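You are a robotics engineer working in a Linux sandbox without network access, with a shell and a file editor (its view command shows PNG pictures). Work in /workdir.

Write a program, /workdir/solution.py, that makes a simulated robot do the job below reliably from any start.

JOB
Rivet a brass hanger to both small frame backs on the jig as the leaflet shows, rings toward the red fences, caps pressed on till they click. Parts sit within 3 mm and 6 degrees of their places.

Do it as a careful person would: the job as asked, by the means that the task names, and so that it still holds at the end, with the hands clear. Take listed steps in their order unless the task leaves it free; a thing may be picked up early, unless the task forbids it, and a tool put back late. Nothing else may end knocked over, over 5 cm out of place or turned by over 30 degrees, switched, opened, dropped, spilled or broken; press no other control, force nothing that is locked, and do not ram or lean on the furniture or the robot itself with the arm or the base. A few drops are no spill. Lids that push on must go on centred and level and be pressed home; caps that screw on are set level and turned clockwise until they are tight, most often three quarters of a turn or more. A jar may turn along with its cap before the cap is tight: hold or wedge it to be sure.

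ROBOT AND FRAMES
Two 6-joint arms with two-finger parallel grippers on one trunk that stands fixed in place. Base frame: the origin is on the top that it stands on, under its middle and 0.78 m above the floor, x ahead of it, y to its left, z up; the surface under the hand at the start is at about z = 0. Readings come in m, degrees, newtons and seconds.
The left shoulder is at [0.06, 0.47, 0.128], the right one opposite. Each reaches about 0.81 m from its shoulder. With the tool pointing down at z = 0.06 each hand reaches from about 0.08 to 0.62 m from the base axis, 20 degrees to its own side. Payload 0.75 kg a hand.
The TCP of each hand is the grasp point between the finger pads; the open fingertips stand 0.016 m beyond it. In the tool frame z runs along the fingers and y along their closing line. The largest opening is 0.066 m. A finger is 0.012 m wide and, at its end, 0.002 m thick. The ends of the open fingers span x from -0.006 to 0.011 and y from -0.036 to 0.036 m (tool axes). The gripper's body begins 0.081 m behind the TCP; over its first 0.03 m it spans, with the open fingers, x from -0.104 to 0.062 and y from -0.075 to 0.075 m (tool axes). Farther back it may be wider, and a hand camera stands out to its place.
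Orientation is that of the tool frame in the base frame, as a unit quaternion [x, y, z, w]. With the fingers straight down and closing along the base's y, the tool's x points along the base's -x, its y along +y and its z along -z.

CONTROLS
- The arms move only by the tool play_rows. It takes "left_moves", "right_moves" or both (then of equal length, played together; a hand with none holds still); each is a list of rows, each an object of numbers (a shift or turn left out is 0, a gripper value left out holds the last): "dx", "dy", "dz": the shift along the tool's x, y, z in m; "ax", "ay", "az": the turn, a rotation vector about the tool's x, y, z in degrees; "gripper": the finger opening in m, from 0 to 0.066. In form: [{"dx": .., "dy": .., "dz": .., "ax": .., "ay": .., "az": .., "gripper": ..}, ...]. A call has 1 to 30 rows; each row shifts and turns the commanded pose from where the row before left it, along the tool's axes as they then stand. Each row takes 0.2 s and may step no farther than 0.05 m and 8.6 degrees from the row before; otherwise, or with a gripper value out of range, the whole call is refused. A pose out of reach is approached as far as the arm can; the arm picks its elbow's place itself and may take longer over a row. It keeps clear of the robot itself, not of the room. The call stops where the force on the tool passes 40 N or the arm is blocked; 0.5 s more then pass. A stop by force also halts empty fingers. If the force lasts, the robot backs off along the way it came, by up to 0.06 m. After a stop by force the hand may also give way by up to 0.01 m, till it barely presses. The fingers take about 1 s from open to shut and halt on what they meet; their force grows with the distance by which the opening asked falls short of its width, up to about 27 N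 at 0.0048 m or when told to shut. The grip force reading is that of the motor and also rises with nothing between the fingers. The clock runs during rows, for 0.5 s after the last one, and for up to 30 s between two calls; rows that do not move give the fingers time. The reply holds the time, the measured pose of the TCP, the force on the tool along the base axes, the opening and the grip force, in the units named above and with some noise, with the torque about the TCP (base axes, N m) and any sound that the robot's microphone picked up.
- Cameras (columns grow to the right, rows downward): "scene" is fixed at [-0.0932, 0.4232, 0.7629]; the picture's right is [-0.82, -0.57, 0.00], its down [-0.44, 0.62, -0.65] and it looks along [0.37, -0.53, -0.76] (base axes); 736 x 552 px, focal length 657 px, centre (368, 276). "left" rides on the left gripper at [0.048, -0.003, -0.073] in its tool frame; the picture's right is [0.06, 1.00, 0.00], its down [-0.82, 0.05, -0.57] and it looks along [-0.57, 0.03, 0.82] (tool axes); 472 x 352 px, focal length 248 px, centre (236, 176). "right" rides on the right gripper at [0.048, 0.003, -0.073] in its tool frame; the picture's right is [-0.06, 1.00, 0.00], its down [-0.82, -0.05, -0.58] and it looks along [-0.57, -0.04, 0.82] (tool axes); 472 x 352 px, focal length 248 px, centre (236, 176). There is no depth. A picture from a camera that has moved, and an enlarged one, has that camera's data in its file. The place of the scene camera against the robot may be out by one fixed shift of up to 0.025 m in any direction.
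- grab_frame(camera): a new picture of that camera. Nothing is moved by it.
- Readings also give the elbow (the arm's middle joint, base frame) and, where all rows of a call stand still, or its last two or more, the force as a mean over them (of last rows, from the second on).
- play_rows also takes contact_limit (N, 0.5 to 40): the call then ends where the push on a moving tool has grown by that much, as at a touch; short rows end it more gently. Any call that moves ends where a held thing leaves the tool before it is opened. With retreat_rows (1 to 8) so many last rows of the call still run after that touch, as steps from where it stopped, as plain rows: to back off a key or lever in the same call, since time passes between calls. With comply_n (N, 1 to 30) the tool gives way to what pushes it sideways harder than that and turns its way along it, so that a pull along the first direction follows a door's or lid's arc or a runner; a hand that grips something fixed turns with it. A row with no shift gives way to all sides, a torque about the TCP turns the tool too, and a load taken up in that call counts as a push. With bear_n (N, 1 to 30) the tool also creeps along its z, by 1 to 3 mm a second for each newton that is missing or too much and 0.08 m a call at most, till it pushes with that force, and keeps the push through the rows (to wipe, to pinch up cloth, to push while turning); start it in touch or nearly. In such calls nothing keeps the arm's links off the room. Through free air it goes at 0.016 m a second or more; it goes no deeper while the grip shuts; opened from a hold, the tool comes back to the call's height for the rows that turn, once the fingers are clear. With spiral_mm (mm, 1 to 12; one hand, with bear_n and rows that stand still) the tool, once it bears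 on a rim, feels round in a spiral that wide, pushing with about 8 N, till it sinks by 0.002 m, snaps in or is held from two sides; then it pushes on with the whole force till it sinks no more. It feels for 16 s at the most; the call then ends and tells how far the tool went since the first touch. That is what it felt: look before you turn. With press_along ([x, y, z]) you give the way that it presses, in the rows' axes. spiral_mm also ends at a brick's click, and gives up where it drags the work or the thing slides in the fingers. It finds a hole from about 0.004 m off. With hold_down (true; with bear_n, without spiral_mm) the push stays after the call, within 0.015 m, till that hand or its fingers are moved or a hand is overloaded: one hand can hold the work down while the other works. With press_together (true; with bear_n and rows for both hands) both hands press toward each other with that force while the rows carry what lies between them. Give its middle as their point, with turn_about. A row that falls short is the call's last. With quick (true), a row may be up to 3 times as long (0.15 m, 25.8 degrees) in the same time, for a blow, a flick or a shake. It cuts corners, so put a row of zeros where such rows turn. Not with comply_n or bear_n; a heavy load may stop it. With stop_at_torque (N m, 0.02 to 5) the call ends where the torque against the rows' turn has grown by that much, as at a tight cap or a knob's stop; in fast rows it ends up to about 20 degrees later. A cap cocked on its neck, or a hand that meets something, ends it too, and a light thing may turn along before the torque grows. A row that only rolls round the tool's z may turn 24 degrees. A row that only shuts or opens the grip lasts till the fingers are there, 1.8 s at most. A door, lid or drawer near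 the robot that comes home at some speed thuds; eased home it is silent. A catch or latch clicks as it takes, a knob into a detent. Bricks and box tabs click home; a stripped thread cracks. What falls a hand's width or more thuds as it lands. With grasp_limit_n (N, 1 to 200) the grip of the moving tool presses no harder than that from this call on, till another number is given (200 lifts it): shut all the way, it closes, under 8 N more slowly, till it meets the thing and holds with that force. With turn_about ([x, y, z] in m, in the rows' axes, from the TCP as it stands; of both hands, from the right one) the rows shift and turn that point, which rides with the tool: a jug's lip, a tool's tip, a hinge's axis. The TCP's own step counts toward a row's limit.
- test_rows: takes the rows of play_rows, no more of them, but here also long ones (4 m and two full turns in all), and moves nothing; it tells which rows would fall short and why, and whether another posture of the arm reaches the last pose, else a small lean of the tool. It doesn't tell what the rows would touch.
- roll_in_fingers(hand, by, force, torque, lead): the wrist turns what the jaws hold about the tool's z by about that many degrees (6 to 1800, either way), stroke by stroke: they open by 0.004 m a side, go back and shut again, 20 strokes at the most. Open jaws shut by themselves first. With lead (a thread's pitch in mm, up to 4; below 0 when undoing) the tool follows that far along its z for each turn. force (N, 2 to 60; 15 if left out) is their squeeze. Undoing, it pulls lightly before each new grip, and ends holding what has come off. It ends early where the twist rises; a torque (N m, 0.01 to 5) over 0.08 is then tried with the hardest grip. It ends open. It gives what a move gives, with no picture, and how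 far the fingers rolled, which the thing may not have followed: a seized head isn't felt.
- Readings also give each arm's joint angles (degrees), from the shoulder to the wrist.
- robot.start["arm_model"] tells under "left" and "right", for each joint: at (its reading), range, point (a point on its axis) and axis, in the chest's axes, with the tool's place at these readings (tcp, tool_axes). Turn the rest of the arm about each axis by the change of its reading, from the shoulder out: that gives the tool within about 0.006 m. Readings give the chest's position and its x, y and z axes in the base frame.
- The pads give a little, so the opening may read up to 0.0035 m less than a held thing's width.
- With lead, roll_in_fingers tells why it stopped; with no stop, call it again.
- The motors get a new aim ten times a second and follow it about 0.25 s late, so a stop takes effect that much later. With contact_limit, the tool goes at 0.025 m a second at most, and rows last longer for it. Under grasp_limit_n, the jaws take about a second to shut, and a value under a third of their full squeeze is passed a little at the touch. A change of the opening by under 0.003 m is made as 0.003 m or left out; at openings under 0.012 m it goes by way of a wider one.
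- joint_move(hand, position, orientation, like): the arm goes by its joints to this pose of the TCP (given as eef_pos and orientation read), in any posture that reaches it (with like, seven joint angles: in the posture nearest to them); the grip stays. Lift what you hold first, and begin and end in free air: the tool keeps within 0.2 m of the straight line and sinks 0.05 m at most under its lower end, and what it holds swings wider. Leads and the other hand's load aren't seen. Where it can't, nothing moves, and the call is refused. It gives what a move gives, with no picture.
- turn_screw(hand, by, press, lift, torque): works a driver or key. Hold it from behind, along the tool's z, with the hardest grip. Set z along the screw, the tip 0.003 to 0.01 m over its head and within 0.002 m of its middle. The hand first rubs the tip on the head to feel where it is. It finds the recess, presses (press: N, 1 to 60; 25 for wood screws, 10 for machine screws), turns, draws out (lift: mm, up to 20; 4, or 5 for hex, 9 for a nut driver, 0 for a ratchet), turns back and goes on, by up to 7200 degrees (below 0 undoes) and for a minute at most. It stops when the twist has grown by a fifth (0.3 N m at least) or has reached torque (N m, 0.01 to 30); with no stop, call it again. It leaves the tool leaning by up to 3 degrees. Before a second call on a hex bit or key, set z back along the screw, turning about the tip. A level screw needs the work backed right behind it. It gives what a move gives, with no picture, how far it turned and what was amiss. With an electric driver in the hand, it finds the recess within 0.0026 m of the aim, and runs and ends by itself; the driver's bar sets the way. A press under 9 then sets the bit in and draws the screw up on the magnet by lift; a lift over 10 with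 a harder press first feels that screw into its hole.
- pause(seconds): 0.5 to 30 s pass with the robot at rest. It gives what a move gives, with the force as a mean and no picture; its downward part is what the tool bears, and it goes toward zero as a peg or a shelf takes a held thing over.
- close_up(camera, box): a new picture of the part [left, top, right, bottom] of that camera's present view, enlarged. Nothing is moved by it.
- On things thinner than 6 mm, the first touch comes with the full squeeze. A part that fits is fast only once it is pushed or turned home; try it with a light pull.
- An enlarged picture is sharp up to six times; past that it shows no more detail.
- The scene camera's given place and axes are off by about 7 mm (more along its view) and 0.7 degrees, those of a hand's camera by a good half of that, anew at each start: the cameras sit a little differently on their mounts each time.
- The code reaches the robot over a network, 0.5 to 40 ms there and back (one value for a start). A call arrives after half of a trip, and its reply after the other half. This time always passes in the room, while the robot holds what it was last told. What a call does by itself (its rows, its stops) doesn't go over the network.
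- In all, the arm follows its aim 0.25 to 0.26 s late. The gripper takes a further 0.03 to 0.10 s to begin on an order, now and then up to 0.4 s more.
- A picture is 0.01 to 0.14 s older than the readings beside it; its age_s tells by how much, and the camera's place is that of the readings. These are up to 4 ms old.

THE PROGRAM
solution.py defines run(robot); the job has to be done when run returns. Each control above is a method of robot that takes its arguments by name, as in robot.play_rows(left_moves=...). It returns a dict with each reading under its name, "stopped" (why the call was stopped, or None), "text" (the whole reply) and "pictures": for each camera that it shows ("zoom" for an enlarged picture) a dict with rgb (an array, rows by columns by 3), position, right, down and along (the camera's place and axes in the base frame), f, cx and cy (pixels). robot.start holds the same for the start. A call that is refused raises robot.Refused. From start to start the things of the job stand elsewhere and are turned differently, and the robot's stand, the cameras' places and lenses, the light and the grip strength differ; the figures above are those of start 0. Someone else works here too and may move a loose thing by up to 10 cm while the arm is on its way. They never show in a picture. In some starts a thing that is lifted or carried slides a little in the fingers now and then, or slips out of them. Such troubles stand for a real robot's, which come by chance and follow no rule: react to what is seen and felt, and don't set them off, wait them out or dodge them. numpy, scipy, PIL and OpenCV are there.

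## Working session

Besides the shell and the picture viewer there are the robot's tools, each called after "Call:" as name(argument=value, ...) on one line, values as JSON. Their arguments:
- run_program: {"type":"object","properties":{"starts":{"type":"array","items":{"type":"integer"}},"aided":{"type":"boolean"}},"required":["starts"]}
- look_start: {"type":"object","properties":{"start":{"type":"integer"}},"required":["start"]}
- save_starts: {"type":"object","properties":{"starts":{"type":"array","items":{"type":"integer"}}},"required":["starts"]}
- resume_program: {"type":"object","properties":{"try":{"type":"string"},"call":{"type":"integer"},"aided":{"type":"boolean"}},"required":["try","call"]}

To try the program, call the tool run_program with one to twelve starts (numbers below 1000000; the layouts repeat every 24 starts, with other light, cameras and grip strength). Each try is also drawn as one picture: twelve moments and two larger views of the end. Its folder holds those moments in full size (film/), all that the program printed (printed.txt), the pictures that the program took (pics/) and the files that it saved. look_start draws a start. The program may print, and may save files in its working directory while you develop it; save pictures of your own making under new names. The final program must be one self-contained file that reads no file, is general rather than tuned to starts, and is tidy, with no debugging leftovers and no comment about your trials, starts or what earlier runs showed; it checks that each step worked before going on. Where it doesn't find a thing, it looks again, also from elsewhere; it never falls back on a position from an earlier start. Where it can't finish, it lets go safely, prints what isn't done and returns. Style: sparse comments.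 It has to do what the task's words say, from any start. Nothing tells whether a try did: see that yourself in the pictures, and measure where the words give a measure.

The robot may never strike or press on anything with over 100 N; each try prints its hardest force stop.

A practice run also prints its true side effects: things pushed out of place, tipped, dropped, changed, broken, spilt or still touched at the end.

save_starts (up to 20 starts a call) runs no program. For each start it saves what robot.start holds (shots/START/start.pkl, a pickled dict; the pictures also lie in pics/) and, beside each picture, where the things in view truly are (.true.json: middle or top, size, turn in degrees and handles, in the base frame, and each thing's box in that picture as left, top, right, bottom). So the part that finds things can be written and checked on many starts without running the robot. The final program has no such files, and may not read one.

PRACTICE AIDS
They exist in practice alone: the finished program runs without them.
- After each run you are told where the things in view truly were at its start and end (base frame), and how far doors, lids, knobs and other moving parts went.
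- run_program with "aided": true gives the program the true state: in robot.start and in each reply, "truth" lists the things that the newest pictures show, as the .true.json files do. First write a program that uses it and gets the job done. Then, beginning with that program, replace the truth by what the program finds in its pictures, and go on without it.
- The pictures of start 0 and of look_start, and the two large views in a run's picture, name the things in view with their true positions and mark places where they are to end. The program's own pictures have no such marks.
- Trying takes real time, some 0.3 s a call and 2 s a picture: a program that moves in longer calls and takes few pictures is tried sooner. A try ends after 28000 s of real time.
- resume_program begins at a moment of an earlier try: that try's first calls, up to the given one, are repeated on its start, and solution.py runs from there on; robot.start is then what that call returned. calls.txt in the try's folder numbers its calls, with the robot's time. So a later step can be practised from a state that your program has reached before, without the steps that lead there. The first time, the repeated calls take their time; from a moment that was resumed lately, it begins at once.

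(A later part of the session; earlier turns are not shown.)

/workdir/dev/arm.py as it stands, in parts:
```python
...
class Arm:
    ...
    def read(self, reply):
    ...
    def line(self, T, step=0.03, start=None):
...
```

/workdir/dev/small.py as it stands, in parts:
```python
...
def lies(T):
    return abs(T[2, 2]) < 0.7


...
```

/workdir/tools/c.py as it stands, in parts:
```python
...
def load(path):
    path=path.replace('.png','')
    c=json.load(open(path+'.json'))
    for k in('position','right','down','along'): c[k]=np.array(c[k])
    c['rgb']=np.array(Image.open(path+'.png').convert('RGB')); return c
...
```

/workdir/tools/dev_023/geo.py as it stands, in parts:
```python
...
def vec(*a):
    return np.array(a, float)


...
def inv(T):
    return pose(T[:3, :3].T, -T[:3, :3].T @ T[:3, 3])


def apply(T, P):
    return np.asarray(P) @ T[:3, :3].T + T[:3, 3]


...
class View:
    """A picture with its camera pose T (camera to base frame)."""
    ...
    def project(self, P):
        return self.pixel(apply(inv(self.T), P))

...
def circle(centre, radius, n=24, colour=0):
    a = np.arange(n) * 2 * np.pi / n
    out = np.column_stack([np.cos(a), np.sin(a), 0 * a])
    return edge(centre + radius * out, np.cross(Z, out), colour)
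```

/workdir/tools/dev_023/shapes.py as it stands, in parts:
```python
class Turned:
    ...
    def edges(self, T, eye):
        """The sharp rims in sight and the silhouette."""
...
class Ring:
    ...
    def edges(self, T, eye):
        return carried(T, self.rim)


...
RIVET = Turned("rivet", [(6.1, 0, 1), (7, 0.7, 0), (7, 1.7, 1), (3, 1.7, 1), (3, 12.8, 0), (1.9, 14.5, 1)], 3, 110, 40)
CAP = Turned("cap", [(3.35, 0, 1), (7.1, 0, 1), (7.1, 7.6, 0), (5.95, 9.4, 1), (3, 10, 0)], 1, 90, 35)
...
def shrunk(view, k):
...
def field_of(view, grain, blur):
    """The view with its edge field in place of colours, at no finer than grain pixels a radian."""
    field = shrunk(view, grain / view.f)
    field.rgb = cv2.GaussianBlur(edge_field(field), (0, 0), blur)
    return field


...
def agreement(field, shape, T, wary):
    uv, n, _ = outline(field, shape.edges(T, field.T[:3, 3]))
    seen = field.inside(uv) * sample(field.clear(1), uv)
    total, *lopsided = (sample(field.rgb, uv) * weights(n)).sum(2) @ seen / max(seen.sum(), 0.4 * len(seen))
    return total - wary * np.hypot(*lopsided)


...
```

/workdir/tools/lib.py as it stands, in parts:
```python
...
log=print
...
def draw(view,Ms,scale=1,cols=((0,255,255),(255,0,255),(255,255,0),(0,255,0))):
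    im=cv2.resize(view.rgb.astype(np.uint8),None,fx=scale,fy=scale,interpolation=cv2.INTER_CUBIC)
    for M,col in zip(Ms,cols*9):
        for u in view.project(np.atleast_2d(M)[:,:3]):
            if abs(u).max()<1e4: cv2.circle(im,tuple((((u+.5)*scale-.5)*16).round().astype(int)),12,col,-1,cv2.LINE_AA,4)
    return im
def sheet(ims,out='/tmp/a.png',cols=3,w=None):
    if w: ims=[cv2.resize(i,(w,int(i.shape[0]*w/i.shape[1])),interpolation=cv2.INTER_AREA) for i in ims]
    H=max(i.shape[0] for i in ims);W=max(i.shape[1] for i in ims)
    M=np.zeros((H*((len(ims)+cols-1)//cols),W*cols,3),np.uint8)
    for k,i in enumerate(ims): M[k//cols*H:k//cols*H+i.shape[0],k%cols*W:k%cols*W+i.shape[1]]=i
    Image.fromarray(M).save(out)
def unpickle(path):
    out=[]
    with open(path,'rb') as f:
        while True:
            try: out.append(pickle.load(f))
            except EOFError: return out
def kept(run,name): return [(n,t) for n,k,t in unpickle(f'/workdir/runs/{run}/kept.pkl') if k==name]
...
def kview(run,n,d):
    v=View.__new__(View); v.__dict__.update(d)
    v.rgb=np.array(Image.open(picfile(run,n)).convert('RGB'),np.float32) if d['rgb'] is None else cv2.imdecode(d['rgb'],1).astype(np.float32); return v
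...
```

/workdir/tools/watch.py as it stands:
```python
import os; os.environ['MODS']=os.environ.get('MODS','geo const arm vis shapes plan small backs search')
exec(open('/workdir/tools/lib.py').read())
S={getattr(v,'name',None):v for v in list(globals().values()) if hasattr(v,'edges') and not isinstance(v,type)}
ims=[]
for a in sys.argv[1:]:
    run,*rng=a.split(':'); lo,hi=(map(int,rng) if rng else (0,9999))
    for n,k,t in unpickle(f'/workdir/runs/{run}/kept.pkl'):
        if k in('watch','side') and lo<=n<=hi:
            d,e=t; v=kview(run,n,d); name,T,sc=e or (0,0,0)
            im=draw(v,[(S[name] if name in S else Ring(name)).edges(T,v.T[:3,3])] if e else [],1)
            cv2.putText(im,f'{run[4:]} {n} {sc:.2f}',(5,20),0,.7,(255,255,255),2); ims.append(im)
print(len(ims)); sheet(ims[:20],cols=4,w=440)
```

View /tmp/a.png

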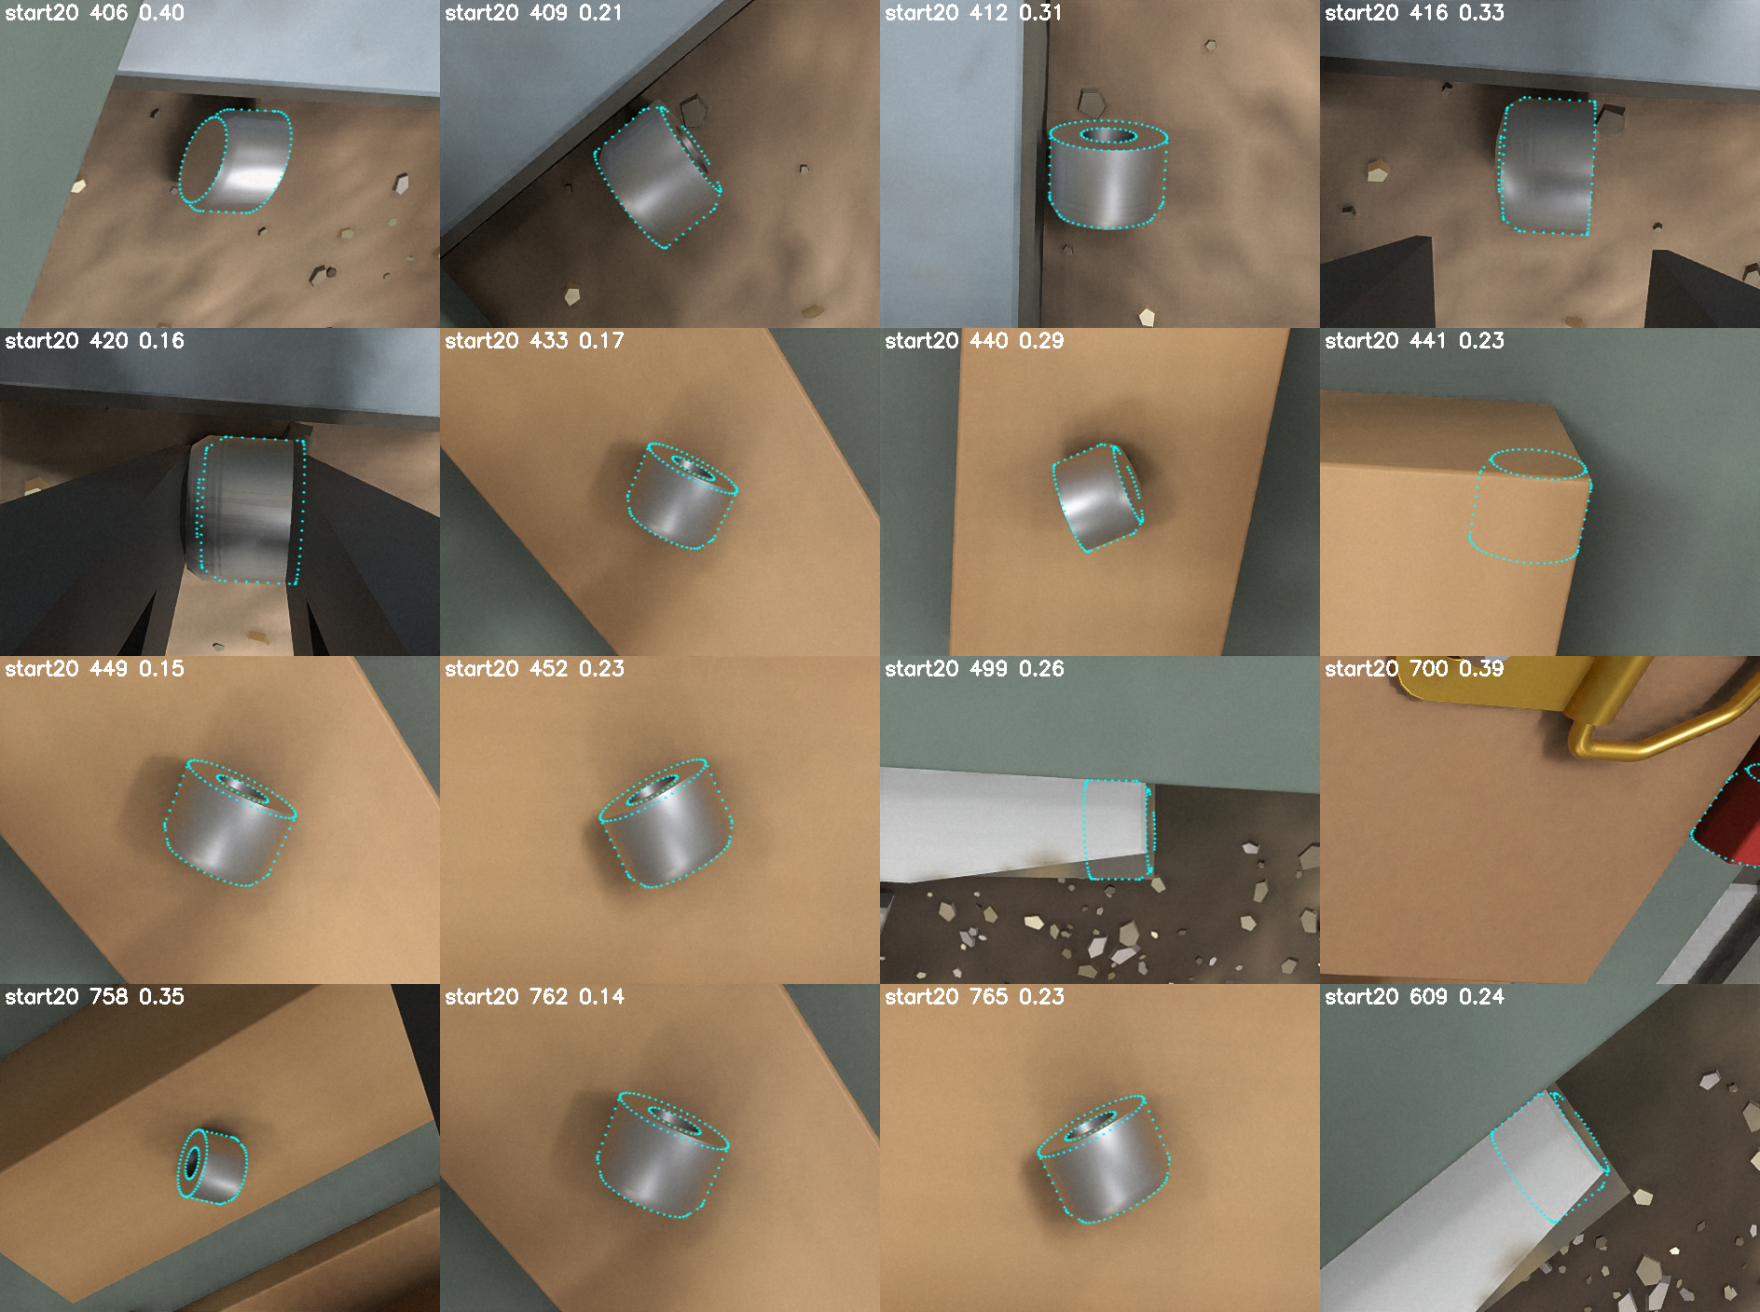

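```bash
cd /workdir && ls runs | sed 's/_start.*//' | sort | uniq -c | tail -12 && cat > /tmp/ds.py <<'E'
import os,re,glob
os.environ['MODS']='geo const arm vis shapes plan small backs search'
exec(open('/workdir/tools/lib.py').read())
out=[]
for d in sorted(glob.glob('/workdir/runs/02[0-4]_start*')):
    run=os.path.basename(d)
    if not os.path.exists(d+'/kept.pkl'): continue
    L={int(m.group(1)):m.group(0) for m in re.finditer(r'^\[(\d+)\] identify (cap|rivet).*$',open(d+'/log.txt').read(),re.M)}
    if not L: continue
    R=unpickle(d+'/record.pkl')
    if not R[0].get('truth'): continue
    jig=np.array([o for o in R[0]['truth'] if o['name']=='riveting jig'][0]['centre'])*(1,1,0)
    for n,k,t in unpickle(d+'/kept.pkl'):
        if k=='watch' and n in L and t[1][0] in('cap','rivet'):
            name,T,sc=t[1]; S=CAP if name=='cap' else RIVET
            tr=R[n][2].get('truth') or []
            C=apply(T,S.middle)
            th=[(np.linalg.norm(np.array(o['centre'])-jig-C),o) for o in tr if o['name'] in('press rivet','rivet cap')]
            dd,o=min(th,key=lambda t:t[0],default=(1,None))
            out.append(dict(run=run,n=n,name=name,T=T,sc=sc,d=dd,o=o,view=t[0],line=L[n]))
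    print(run,len(out))
pickle.dump(out,open('/tmp/ds.pkl','wb'))
E
OMP_NUM_THREADS=1 python3 /tmp/ds.py | tail -3; ls -la /tmp/ds.pkl
```

```text
      1 013
      4 014
      4 015
      6 016
      3 017
      4 018
      4 019
      3 020
      8 021
      6 022
     12 023
     12 024
024_start4 3716
024_start6 3725
024_start9 3745
-rw-r--r-- 1 agent agent 796285585 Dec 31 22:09 /tmp/ds.pkl
```

```bash
cd /workdir && cat > /tmp/ft.py <<'E'
import os
os.environ['MODS']='geo const arm vis shapes plan small backs search'
exec(open('/workdir/tools/lib.py').read())
D=pickle.load(open('/tmp/ds.pkl','rb'))
rows=[]
for i,e in enumerate(D):
    v=kview(e['run'],e['n'],e['view']); S=CAP if e['name']=='cap' else RIVET; T=e['T']
    view=shrunk(v,apply(inv(v.T),T[:3,3])[2]/S.grain/v.f)
    field=field_of(view,view.f,0.7)
    w0,w1=agreement(field,S,T,0),agreement(field,S,T,1)
    # crop for later experiments
    c=view.project(apply(T,S.middle)); x0,y0=np.round(c).astype(int)-80
    pad=np.pad(view.rgb,((400,400),(400,400),(0,0)),constant_values=-1)
    x0=np.clip(x0,-400,view.size[0]+230).astype(int);y0=np.clip(y0,-400,view.size[1]+230).astype(int)
    crop=pad[y0+400:y0+560,x0+400:x0+560].astype(np.int16)
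    vv=dict(vars(view),rgb=crop,c=view.c-(x0,y0),size=vec(160,160))
    ok=e['o'] is not None and e['d']<0.005 and e['name'] in e['o']['name'].replace('rivet cap','cap')
    rows.append(dict(run=e['run'],n=e['n'],name=e['name'],T=T,sc=e['sc'],w0=w0,w1=w1,view=vv,ok=ok,d=e['d'],o=e['o'],line=e['line'],dist=np.linalg.norm(v.T[:3,3]-T[:3,3])))
pickle.dump(rows,open('/tmp/ft.pkl','wb'))
import collections
print(collections.Counter((r['name'],r['ok'],lies(r['T'])) for r in rows))
E
OMP_NUM_THREADS=1 python3 /tmp/ft.py
```

```text
Counter({('rivet', np.False_, np.True_): 2082, ('cap', np.False_, np.True_): 1051, ('rivet', np.False_, np.False_): 166, ('rivet', True, np.False_): 150, ('cap', True, np.False_): 130, ('cap', True, np.True_): 70, ('cap', np.False_, np.False_): 67, ('rivet', True, np.True_): 29})
```

```bash
cd /workdir && cat > /tmp/f2.py <<'E'
import os
os.environ['MODS']='geo const arm vis shapes plan small backs search'
exec(open('/workdir/tools/lib.py').read())
import matplotlib; matplotlib.use('Agg'); import matplotlib.pyplot as plt
rows=pickle.load(open('/tmp/ft.pkl','rb'))
def mask_of(v,S,T):
    m=np.zeros(v.rgb.shape[:2],np.uint8)
    for a,b in zip(S.rims,S.rims[1:]):
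        cv2.fillConvexPoly(m,cv2.convexHull(v.project(apply(T,np.vstack([a,b])[:,:3])).round().astype(np.int32)),1)
    return m
for r in rows:
    v=View.__new__(View); v.__dict__.update(r['view']); S=CAP if r['name']=='cap' else RIVET; T=r['T']
    valid=v.rgb[...,0]>=0
    m=mask_of(v,S,T); px=v.f/r['dist']*0.001
    dt=cv2.distanceTransform(m,cv2.DIST_L2,3); do=cv2.distanceTransform(1-m,cv2.DIST_L2,3)
    I=np.log(cv2.GaussianBlur(np.maximum(v.rgb,0).astype(np.float32),(0,0),1)+15)
    core=(dt>1.3*px)&valid; ring=(do>0.7*px)&(do<2.5*px)&valid
    r['vis']=((m>0)&valid).sum()/max(1,m.sum())
    if core.sum()<20 or ring.sum()<20: r.update(chroma=1,var=0,allr=0,tex=0); continue
    c=I[core]; L=c.mean(1)
    br=c[L>=np.percentile(L,60)]
    r['chroma']=np.median(br.max(1)-br.min(1))
    r['var']=np.percentile(L,90)-np.percentile(L,20)
    g=np.hypot(cv2.Sobel(I.mean(2),cv2.CV_32F,1,0),cv2.Sobel(I.mean(2),cv2.CV_32F,0,1))/8*px
    r['tex']=np.median(g[core]); r['texo']=np.median(g[ring])
    r['allr']=np.percentile(np.linalg.norm(I[ring]-np.median(br,0),axis=1),15)
pickle.dump([{k:v for k,v in r.items() if k!='view'} for r in rows],open('/tmp/f2.pkl','wb'))
fig,ax=plt.subplots(2,5,figsize=(22,10))
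for i,name in enumerate(('cap','rivet')):
    for j,k in enumerate(('w0','chroma','var','tex','allr')):
        for ok,ly,col in((0,1,'r'),(0,0,'orange'),(1,0,'b'),(1,1,'g')):
            R=[r for r in rows if r['name']==name and bool(r['ok'])==ok and lies(r['T'])==ly]
            ax[i,j].scatter([r['w1'] for r in R],[r[k] for r in R],s=8,c=col)
        ax[i,j].set_title(name+' '+k)
plt.tight_layout(); plt.savefig('/tmp/a.png',dpi=80)
E
OMP_NUM_THREADS=1 python3 /tmp/f2.py
```

```text
Traceback (most recent call last):
  File "/tmp/f2.py", line 4, in <module>
    import matplotlib; matplotlib.use('Agg'); import matplotlib.pyplot as plt
    ^^^^^^^^^^^^^^^^^
ModuleNotFoundError: No module named 'matplotlib'
```

View /tmp/a.png

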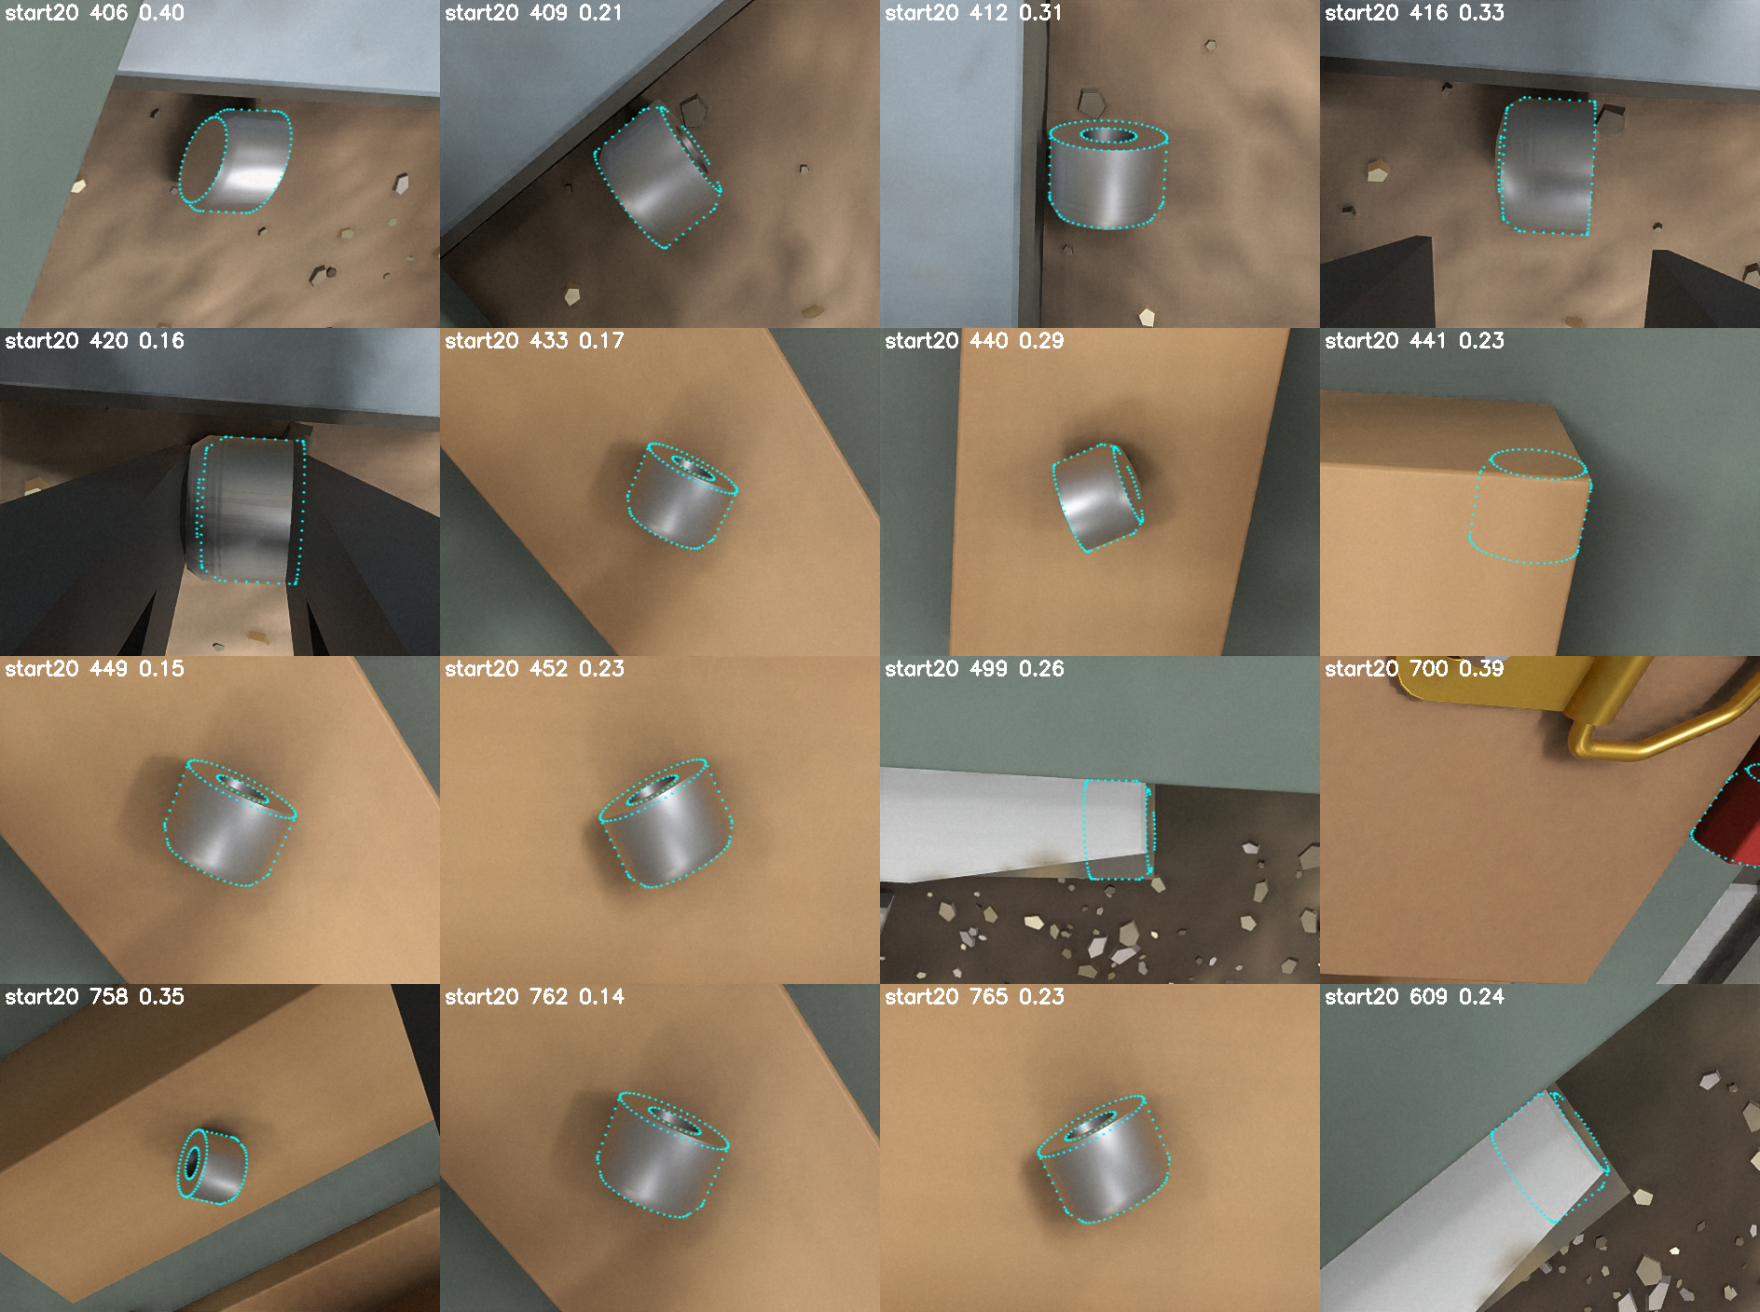

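```bash
cd /workdir && cat > tools/plot.py <<'E'
def scatter(groups,title,W=440,H=400,xr=None,yr=None):
    im=np.full((H,W,3),255,np.uint8); A=np.vstack([np.array(g[0]).reshape(-1,2) for g in groups])
    lo,hi=A.min(0),A.max(0)
    if xr: lo[0],hi[0]=xr
    if yr: lo[1],hi[1]=yr
    to=lambda p:(int(40+(p[0]-lo[0])/(hi[0]-lo[0])*(W-50)),int(H-25-(p[1]-lo[1])/(hi[1]-lo[1])*(H-50)))
    for t in np.linspace(0,1,6):
        p=lo+t*(hi-lo); x,y=to(p); cv2.line(im,(x,25),(x,H-25),(220,)*3); cv2.line(im,(40,y),(W-10,y),(220,)*3)
        cv2.putText(im,f'{p[0]:.2f}',(x-15,H-8),0,.4,(0,0,0)); cv2.putText(im,f'{p[1]:.2f}',(2,y+4),0,.4,(0,0,0))
    for P,col in groups:
        for p in P: cv2.circle(im,to(np.clip(p,lo,hi)),2,col,-1)
    cv2.putText(im,title,(50,16),0,.55,(0,0,0)); return im
E
python3 - <<'E'
s=open('/tmp/f2.py').read()
s=s.replace("import matplotlib; matplotlib.use('Agg'); import matplotlib.pyplot as plt","exec(open('/workdir/tools/plot.py').read())")
s=s[:s.index('fig,ax=')]+'''
ims=[]
for name in ('cap','rivet'):
    for k,yr in (('chroma',(0,1)),('var',(0,1.5)),('tex',(0,.25)),('allr',(0,1.5))):
        G=[([(r['w1'],r[k]) for r in rows if r['name']==name and bool(r['ok'])==ok and lies(r['T'])==ly],col) for ok,ly,col in((0,1,(255,0,0)),(0,0,(255,160,0)),(1,0,(0,0,255)),(1,1,(0,170,0)))]
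        ims.append(scatter(G,name+' '+k,xr=(0,.75),yr=yr))
sheet(ims,cols=4)
'''
open('/tmp/f2.py','w').write(s)
E
OMP_NUM_THREADS=1 python3 /tmp/f2.py
```

```text
(no output)
```

View /tmp/a.png

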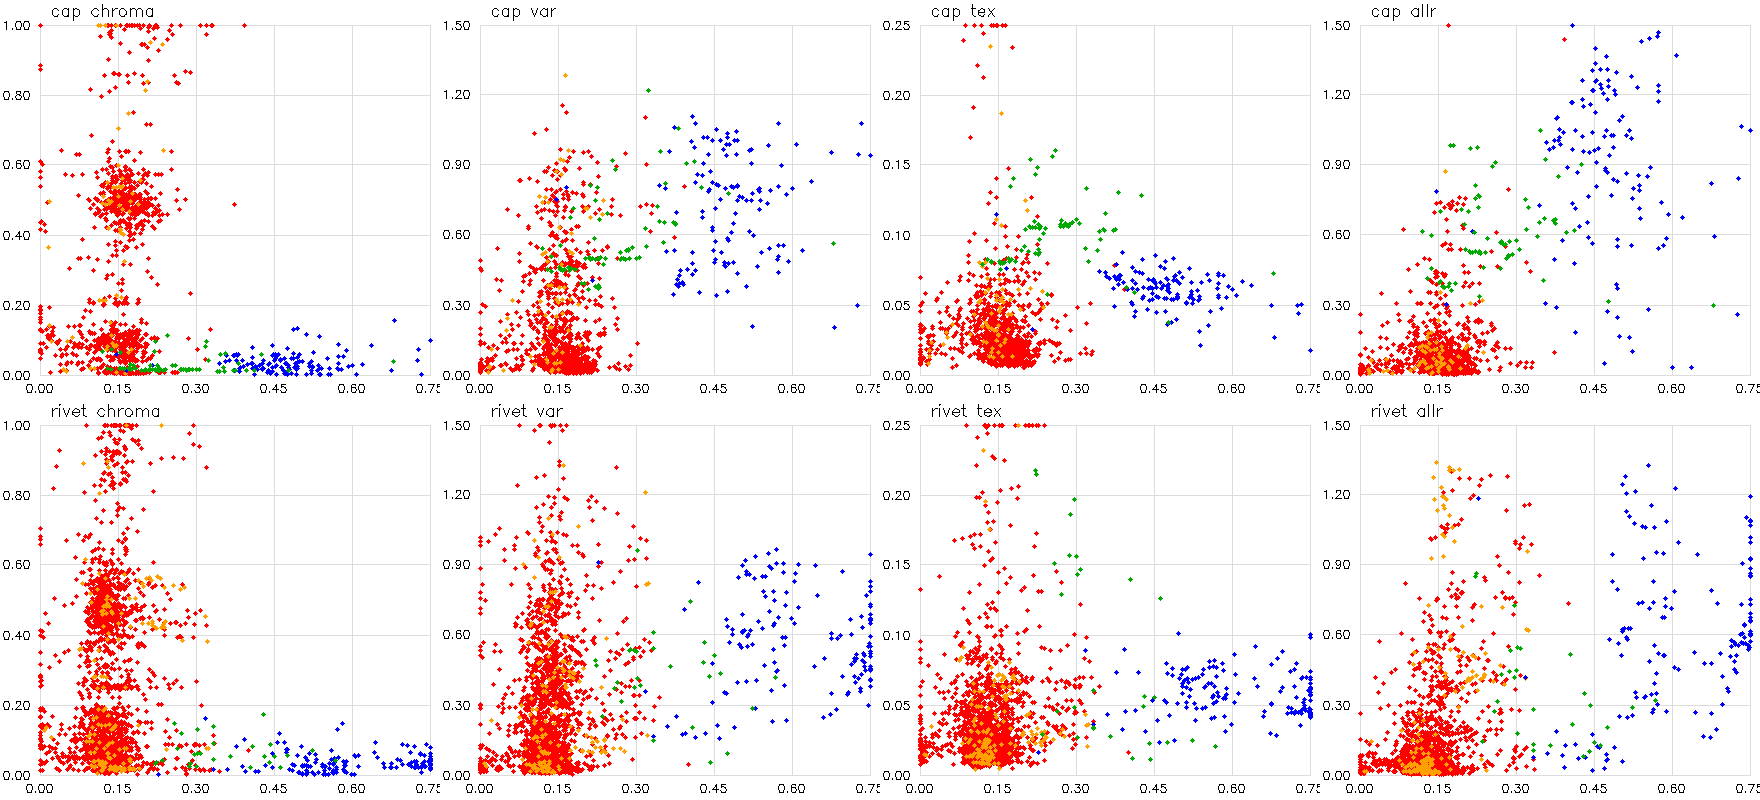

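```bash
cd /workdir && cat > /tmp/f3.py <<'E'
import os
os.environ['MODS']='geo const arm vis shapes plan small backs search'
exec(open('/workdir/tools/lib.py').read())
exec(open('/workdir/tools/plot.py').read())
rows=pickle.load(open('/tmp/ft.pkl','rb')); F=pickle.load(open('/tmp/f2.pkl','rb'))
for r,f in zip(rows,F):
    r.update(f)
    grey=np.clip((0.3-r['chroma'])/0.1,0,1)
    r['s']=r['w1']*(0.4+0.6*grey)+0.2*grey*min(1,r['allr']/0.4)*min(1,r['tex']/0.07)
    r['other']=r['o'] is not None and r['d']<0.012
ims=[]
for name in ('cap','rivet'):
    Fa=sorted([r for r in rows if r['name']==name and not r['ok'] and not r['other']],key=lambda r:-r['s'])
    Tr=sorted([r for r in rows if r['name']==name and r['ok']],key=lambda r:r['s'])
    print(name,'false',np.array([r['s'] for r in Fa[:40]])); print(name,'true',np.array([r['s'] for r in Tr[:30]]))
    for r in Fa[:22]+Tr[:11]:
        v=View.__new__(View); v.__dict__.update(r['view']); v.rgb=np.maximum(v.rgb,0); S=CAP if name=='cap' else RIVET
        im=draw(v,[S.edges(r['T'],v.T[:3,3])[::3]],1); cv2.putText(im,f"{r['run'][1:3]}/{r['run'][9:]}:{r['n']} {r['s']:.2f}",(2,14),0,.5,(0,255,0) if r['ok'] else (255,255,0),1); ims.append(im)
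sheet(ims,cols=11)
E
OMP_NUM_THREADS=1 python3 /tmp/f3.py
```

```text
cap false [0.47 0.32 0.32 0.32 0.32 0.31 0.31 0.31 0.3  0.3  0.29 0.29 0.29 0.29 0.29 0.28 0.28 0.28 0.28 0.28 0.28 0.28 0.27 0.27 0.27 0.27 0.27 0.27 0.27 0.26 0.26 0.26 0.26 0.26 0.26 0.26 0.26 0.26 0.26
 0.26]
cap true [0.31 0.32 0.32 0.33 0.34 0.34 0.35 0.35 0.35 0.35 0.35 0.36 0.36 0.36 0.37 0.37 0.38 0.38 0.39 0.4  0.4  0.4  0.41 0.41 0.41 0.41 0.41 0.42 0.42 0.42]
rivet false [0.48 0.46 0.45 0.45 0.43 0.43 0.42 0.41 0.41 0.41 0.41 0.4  0.4  0.39 0.37 0.37 0.35 0.35 0.35 0.35 0.35 0.35 0.35 0.34 0.34 0.34 0.34 0.34 0.34 0.34 0.33 0.33 0.33 0.33 0.33 0.33 0.33 0.33 0.32
 0.32]
rivet true [0.27 0.27 0.34 0.35 0.36 0.37 0.37 0.39 0.39 0.4  0.41 0.41 0.42 0.42 0.43 0.44 0.44 0.45 0.45 0.46 0.46 0.46 0.46 0.46 0.47 0.47 0.47 0.48 0.48 0.49]
```

View /tmp/a.png

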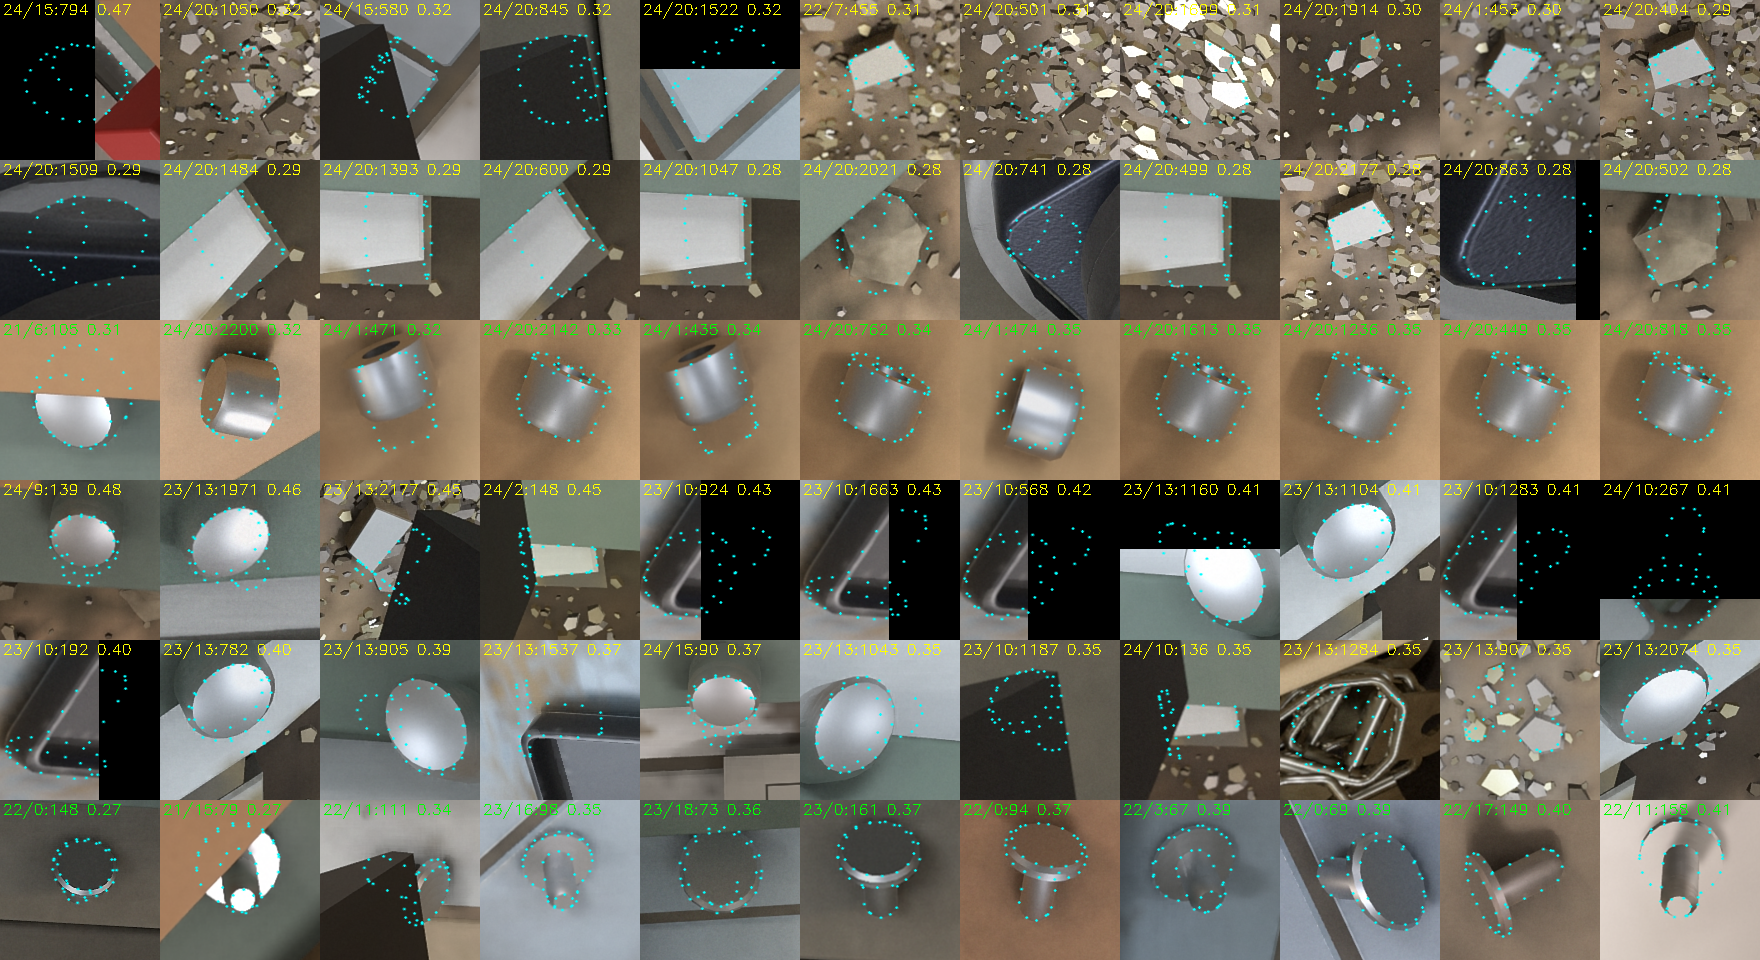

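```bash
cd /workdir && export OMP_NUM_THREADS=1 && awk '/set_cap/{f=1} f' runs/024_start1/log.txt | grep -v "resync\|identify.*-$" | cut -c1-170 | head -80; python3 tools/watch.py 024_start1:400:440 024_start1:468:500
```

```text
[359] ----- set_cap -1
[361] survey right [ -45.46 -230.66  251.68] 0
[364] identify cap [0.45 0.22] [  85.83 -270.71   17.01] 0 cap z17 t0 d1
[368] identify cap [0.45 0.17] [  85.01 -270.77   17.03] 0 cap z17 t0 d1
[368] found [  85.01 -270.77   17.03] 0
[371] pick right cap 0 30 0 False 25 [ 0.  0. -0.] seen 0.52 [ 0.27 -0.08  0.53]
[372] poise 0 [-0.62 -0.24 -0.82] elbow 119
[373] at [-0.15 -0.02  0.14]
[375] in hand 0.71 0.0129 [0.03 0.03 0.02] free 0.70 [ 0.1   0.02 -0.13] [-0. -0. -0.] cap z17 t0 d0 z18
[377] in hand 0.66 0.0129 [-0.01 -0.01  0.05] free 0.65 [ 0.16  0.06 -0.25] [-0. -0. -1.] cap z17 t0 d1 z42
[380] target 0.51 [-0.33  1.16  0.  ]
[381] in hand 0.72 0.0129 [-0.02  0.02  0.01] free 0.71 [ 0.12  0.05 -0.14] [ 0. -0. -0.] cap z81 t1 d1 z81
[384] poise 1 [ 0.3  -0.03  0.81] elbow 91
[386] in hand 0.77 0.0129 [ 0.01 -0.02 -0.02] free 0.76 [ 0.02 -0.03  0.09] [ 0. -1. -1.] rivet z53 t2 d1 z59
[386] down [ 0.66  0.17 -6.13] 0.0 [-4.24 -5.35 -0.87]
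[391] inspect cap 0.64 [0.15 1.26 0.01] [-0.25  0.49 -0.  ]
[391] ----- press_cap -1
[394] inspect cap 0.7 [0.29 1.24 0.04] [-0.57 -0.01 -0.  ]
[397] poise 0 [0.13 0.12 0.69] elbow 91
[399] press 8 [0.04 0.15 0.36] [-0.51 -1.51  4.42]
[400] press 14 [ 0.04  0.04 -0.05] [ 1.3   1.93 11.85]
[401] press 19 [ 0.6  -0.38 -0.22] [ 1.05  1.5  16.76]
[402] REPLY None snap
[402] press 24 [ 0.5  -0.5  -1.01] [ 2.21  3.69 23.52]
[406] inspect cap 0.72 [ 0.05  0.6  -0.46] [ 0.36 -0.65  0.  ]
[406] ----- set_cap 1
[410] survey left [  7.3  228.26 244.09] 0
[413] identify cap [0.73 0.37] [156.81 286.26  -2.01] 180 cap z-2 t180 d1
[416] identify cap [0.73 0.31] [157.57 285.67  -2.02] 180 cap z-2 t180 d1
[416] found [157.57 285.67  -2.02] 180
[419] pick left cap 180 15 45 False 25 [ 0.  0. -0.] seen 0.83 [-0.93 -0.67 -0.22]
[420] poise 0 [-0.58  0.29  0.16] elbow 56
[421] at [0.13 0.01 1.33]
[423] in hand 0.85 0.0129 [0.34 0.45 0.23] free 0.89 [0.23 0.03 0.8 ] [-0. -1. -0.] cap z-2 t180 d1 z-2
[425] in hand 0.81 0.0129 [ 0.04 -0.01 -0.07] free 0.82 [0.19 0.02 0.62] [-0. -1. -0.] cap z-2 t180 d1 z20
[429] poise 0 [-0.24  0.16 -0.08] elbow 128
[430] aright 95 [-0.    0.21  0.06] [-0.29 -0.24  0.36]
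[435] identify cap [0.13 0.  ] [  0.51 205.61  55.1 ] 90 cap z71 t94 d3
[438] survey left [109.71 228.84 249.33] 180
[443] identify cap [0.16 0.22] [40.43 70.2  58.1 ] 90 rivet z53 t0 d7
[450] survey left [  4.1  286.56 253.2 ] -45
[465] survey left [-200.67  230.39  252.25] 0
[468] identify cap [0.68 0.28] [ -2.38 204.79  55.09] 90 cap z55 t90 d0
[471] identify cap [0.12 0.  ] [  0.99 204.74  55.1 ] 90 cap z55 t90 d1
[474] identify cap [0.15 0.  ] [ -3.78 206.93  53.  ] 0 cap z55 t90 d1
[474] found [ -2.38 204.79  55.09] 90
[477] pick left cap 90 -16 45 False 25 [ 0. -0.  0.] seen 0.54 [-1.11  0.59  0.02]
[478] poise 0 [ 0.24  0.18 -0.35] elbow 74
[479] at [0.18 0.66 0.2 ]
[481] in hand 0.77 0.0125 [-0.02  0.32 -0.08] free 0.82 [ 0.28 -0.06  0.98] [-0. -0.  0.] cap z55 t90 d1 z55
[483] in hand 0.78 0.0129 [ 0.03  0.02 -0.03] free 0.80 [ 0.23 -0.06  0.88] [-0.  0.  0.] cap z55 t90 d1 z79
[487] poise 0 [-0.7  -0.36 -0.14] elbow 73
[488] aright 5 [-0.03 -0.06  0.05] [ 0.25 -0.55  1.03]
[493] identify cap [0.59 0.31] [-24.92 -63.55  56.  ] 0 cap z56 t0 d1
[493] found [-24.92 -63.55  56.  ] 0
[496] pick left cap 0 -75 25 False 25 [ 0. -0.  0.] seen 0.6 [-0.26 -0.28  0.29]
[497] poise 0 [0.35 0.43 0.58] elbow 57
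[498] at [ 0.25 -0.75  0.09]
[500] in hand 0.78 0.0133 [-0.69  0.35  0.23] free 0.81 [-0.17  0.63  0.65] [-0. -0. -0.] cap z57 t0 d1 z56
[502] in hand 0.7 0.0133 [ 0.01 -0.   -0.09] free 0.73 [-0.16  0.64  0.76] [-0. -0. -0.] cap z57 t0 d1 z80
[505] target 0.57 [ 0.54 -0.89  0.01]
[506] in hand 0.77 0.0133 [-0.01 -0.   -0.08] free 0.81 [-0.29  0.56  0.66] [-0. -0.  0.] cap z86 t0 d1 z85
[512] poise 4 [-0.17 -0.11  0.6 ] elbow 89
[514] in hand 0.74 0.0133 [ 0.06  0.   -0.11] free 0.78 [-0.16  0.37  0.35] [-0. -0. -0.] cap z59 t2 d1 z59
[514] down [ 0.14 -0.18 -6.54] 0.1 [-3.92  7.51 -0.24]
[519] inspect cap 0.71 [ 0.25 -0.65 -0.03] [-0.52 -0.79 -0.  ]
[519] ----- press_cap 1
[522] inspect cap 0.67 [ 0.25 -0.99  0.09] [-0.81 -0.2  -0.  ]
[527] poise 2 [ 0.14 -0.37  0.82] elbow 56
[529] press 8 [ 0.25 -0.9   0.93] [-1.93  4.64  4.46]
[530] press 14 [-0.74 -0.09  0.28] [-1.18  3.54 10.97]
[531] REPLY None snap
[531] press 19 [-0.7   0.23 -0.63] [ 2.68 -2.77 18.46]
[535] inspect cap 0.73 [-0.62 -0.29 -0.54] [-0.74 -0.74 -0.  ]
[537] END {1: [], -1: []}
16
```

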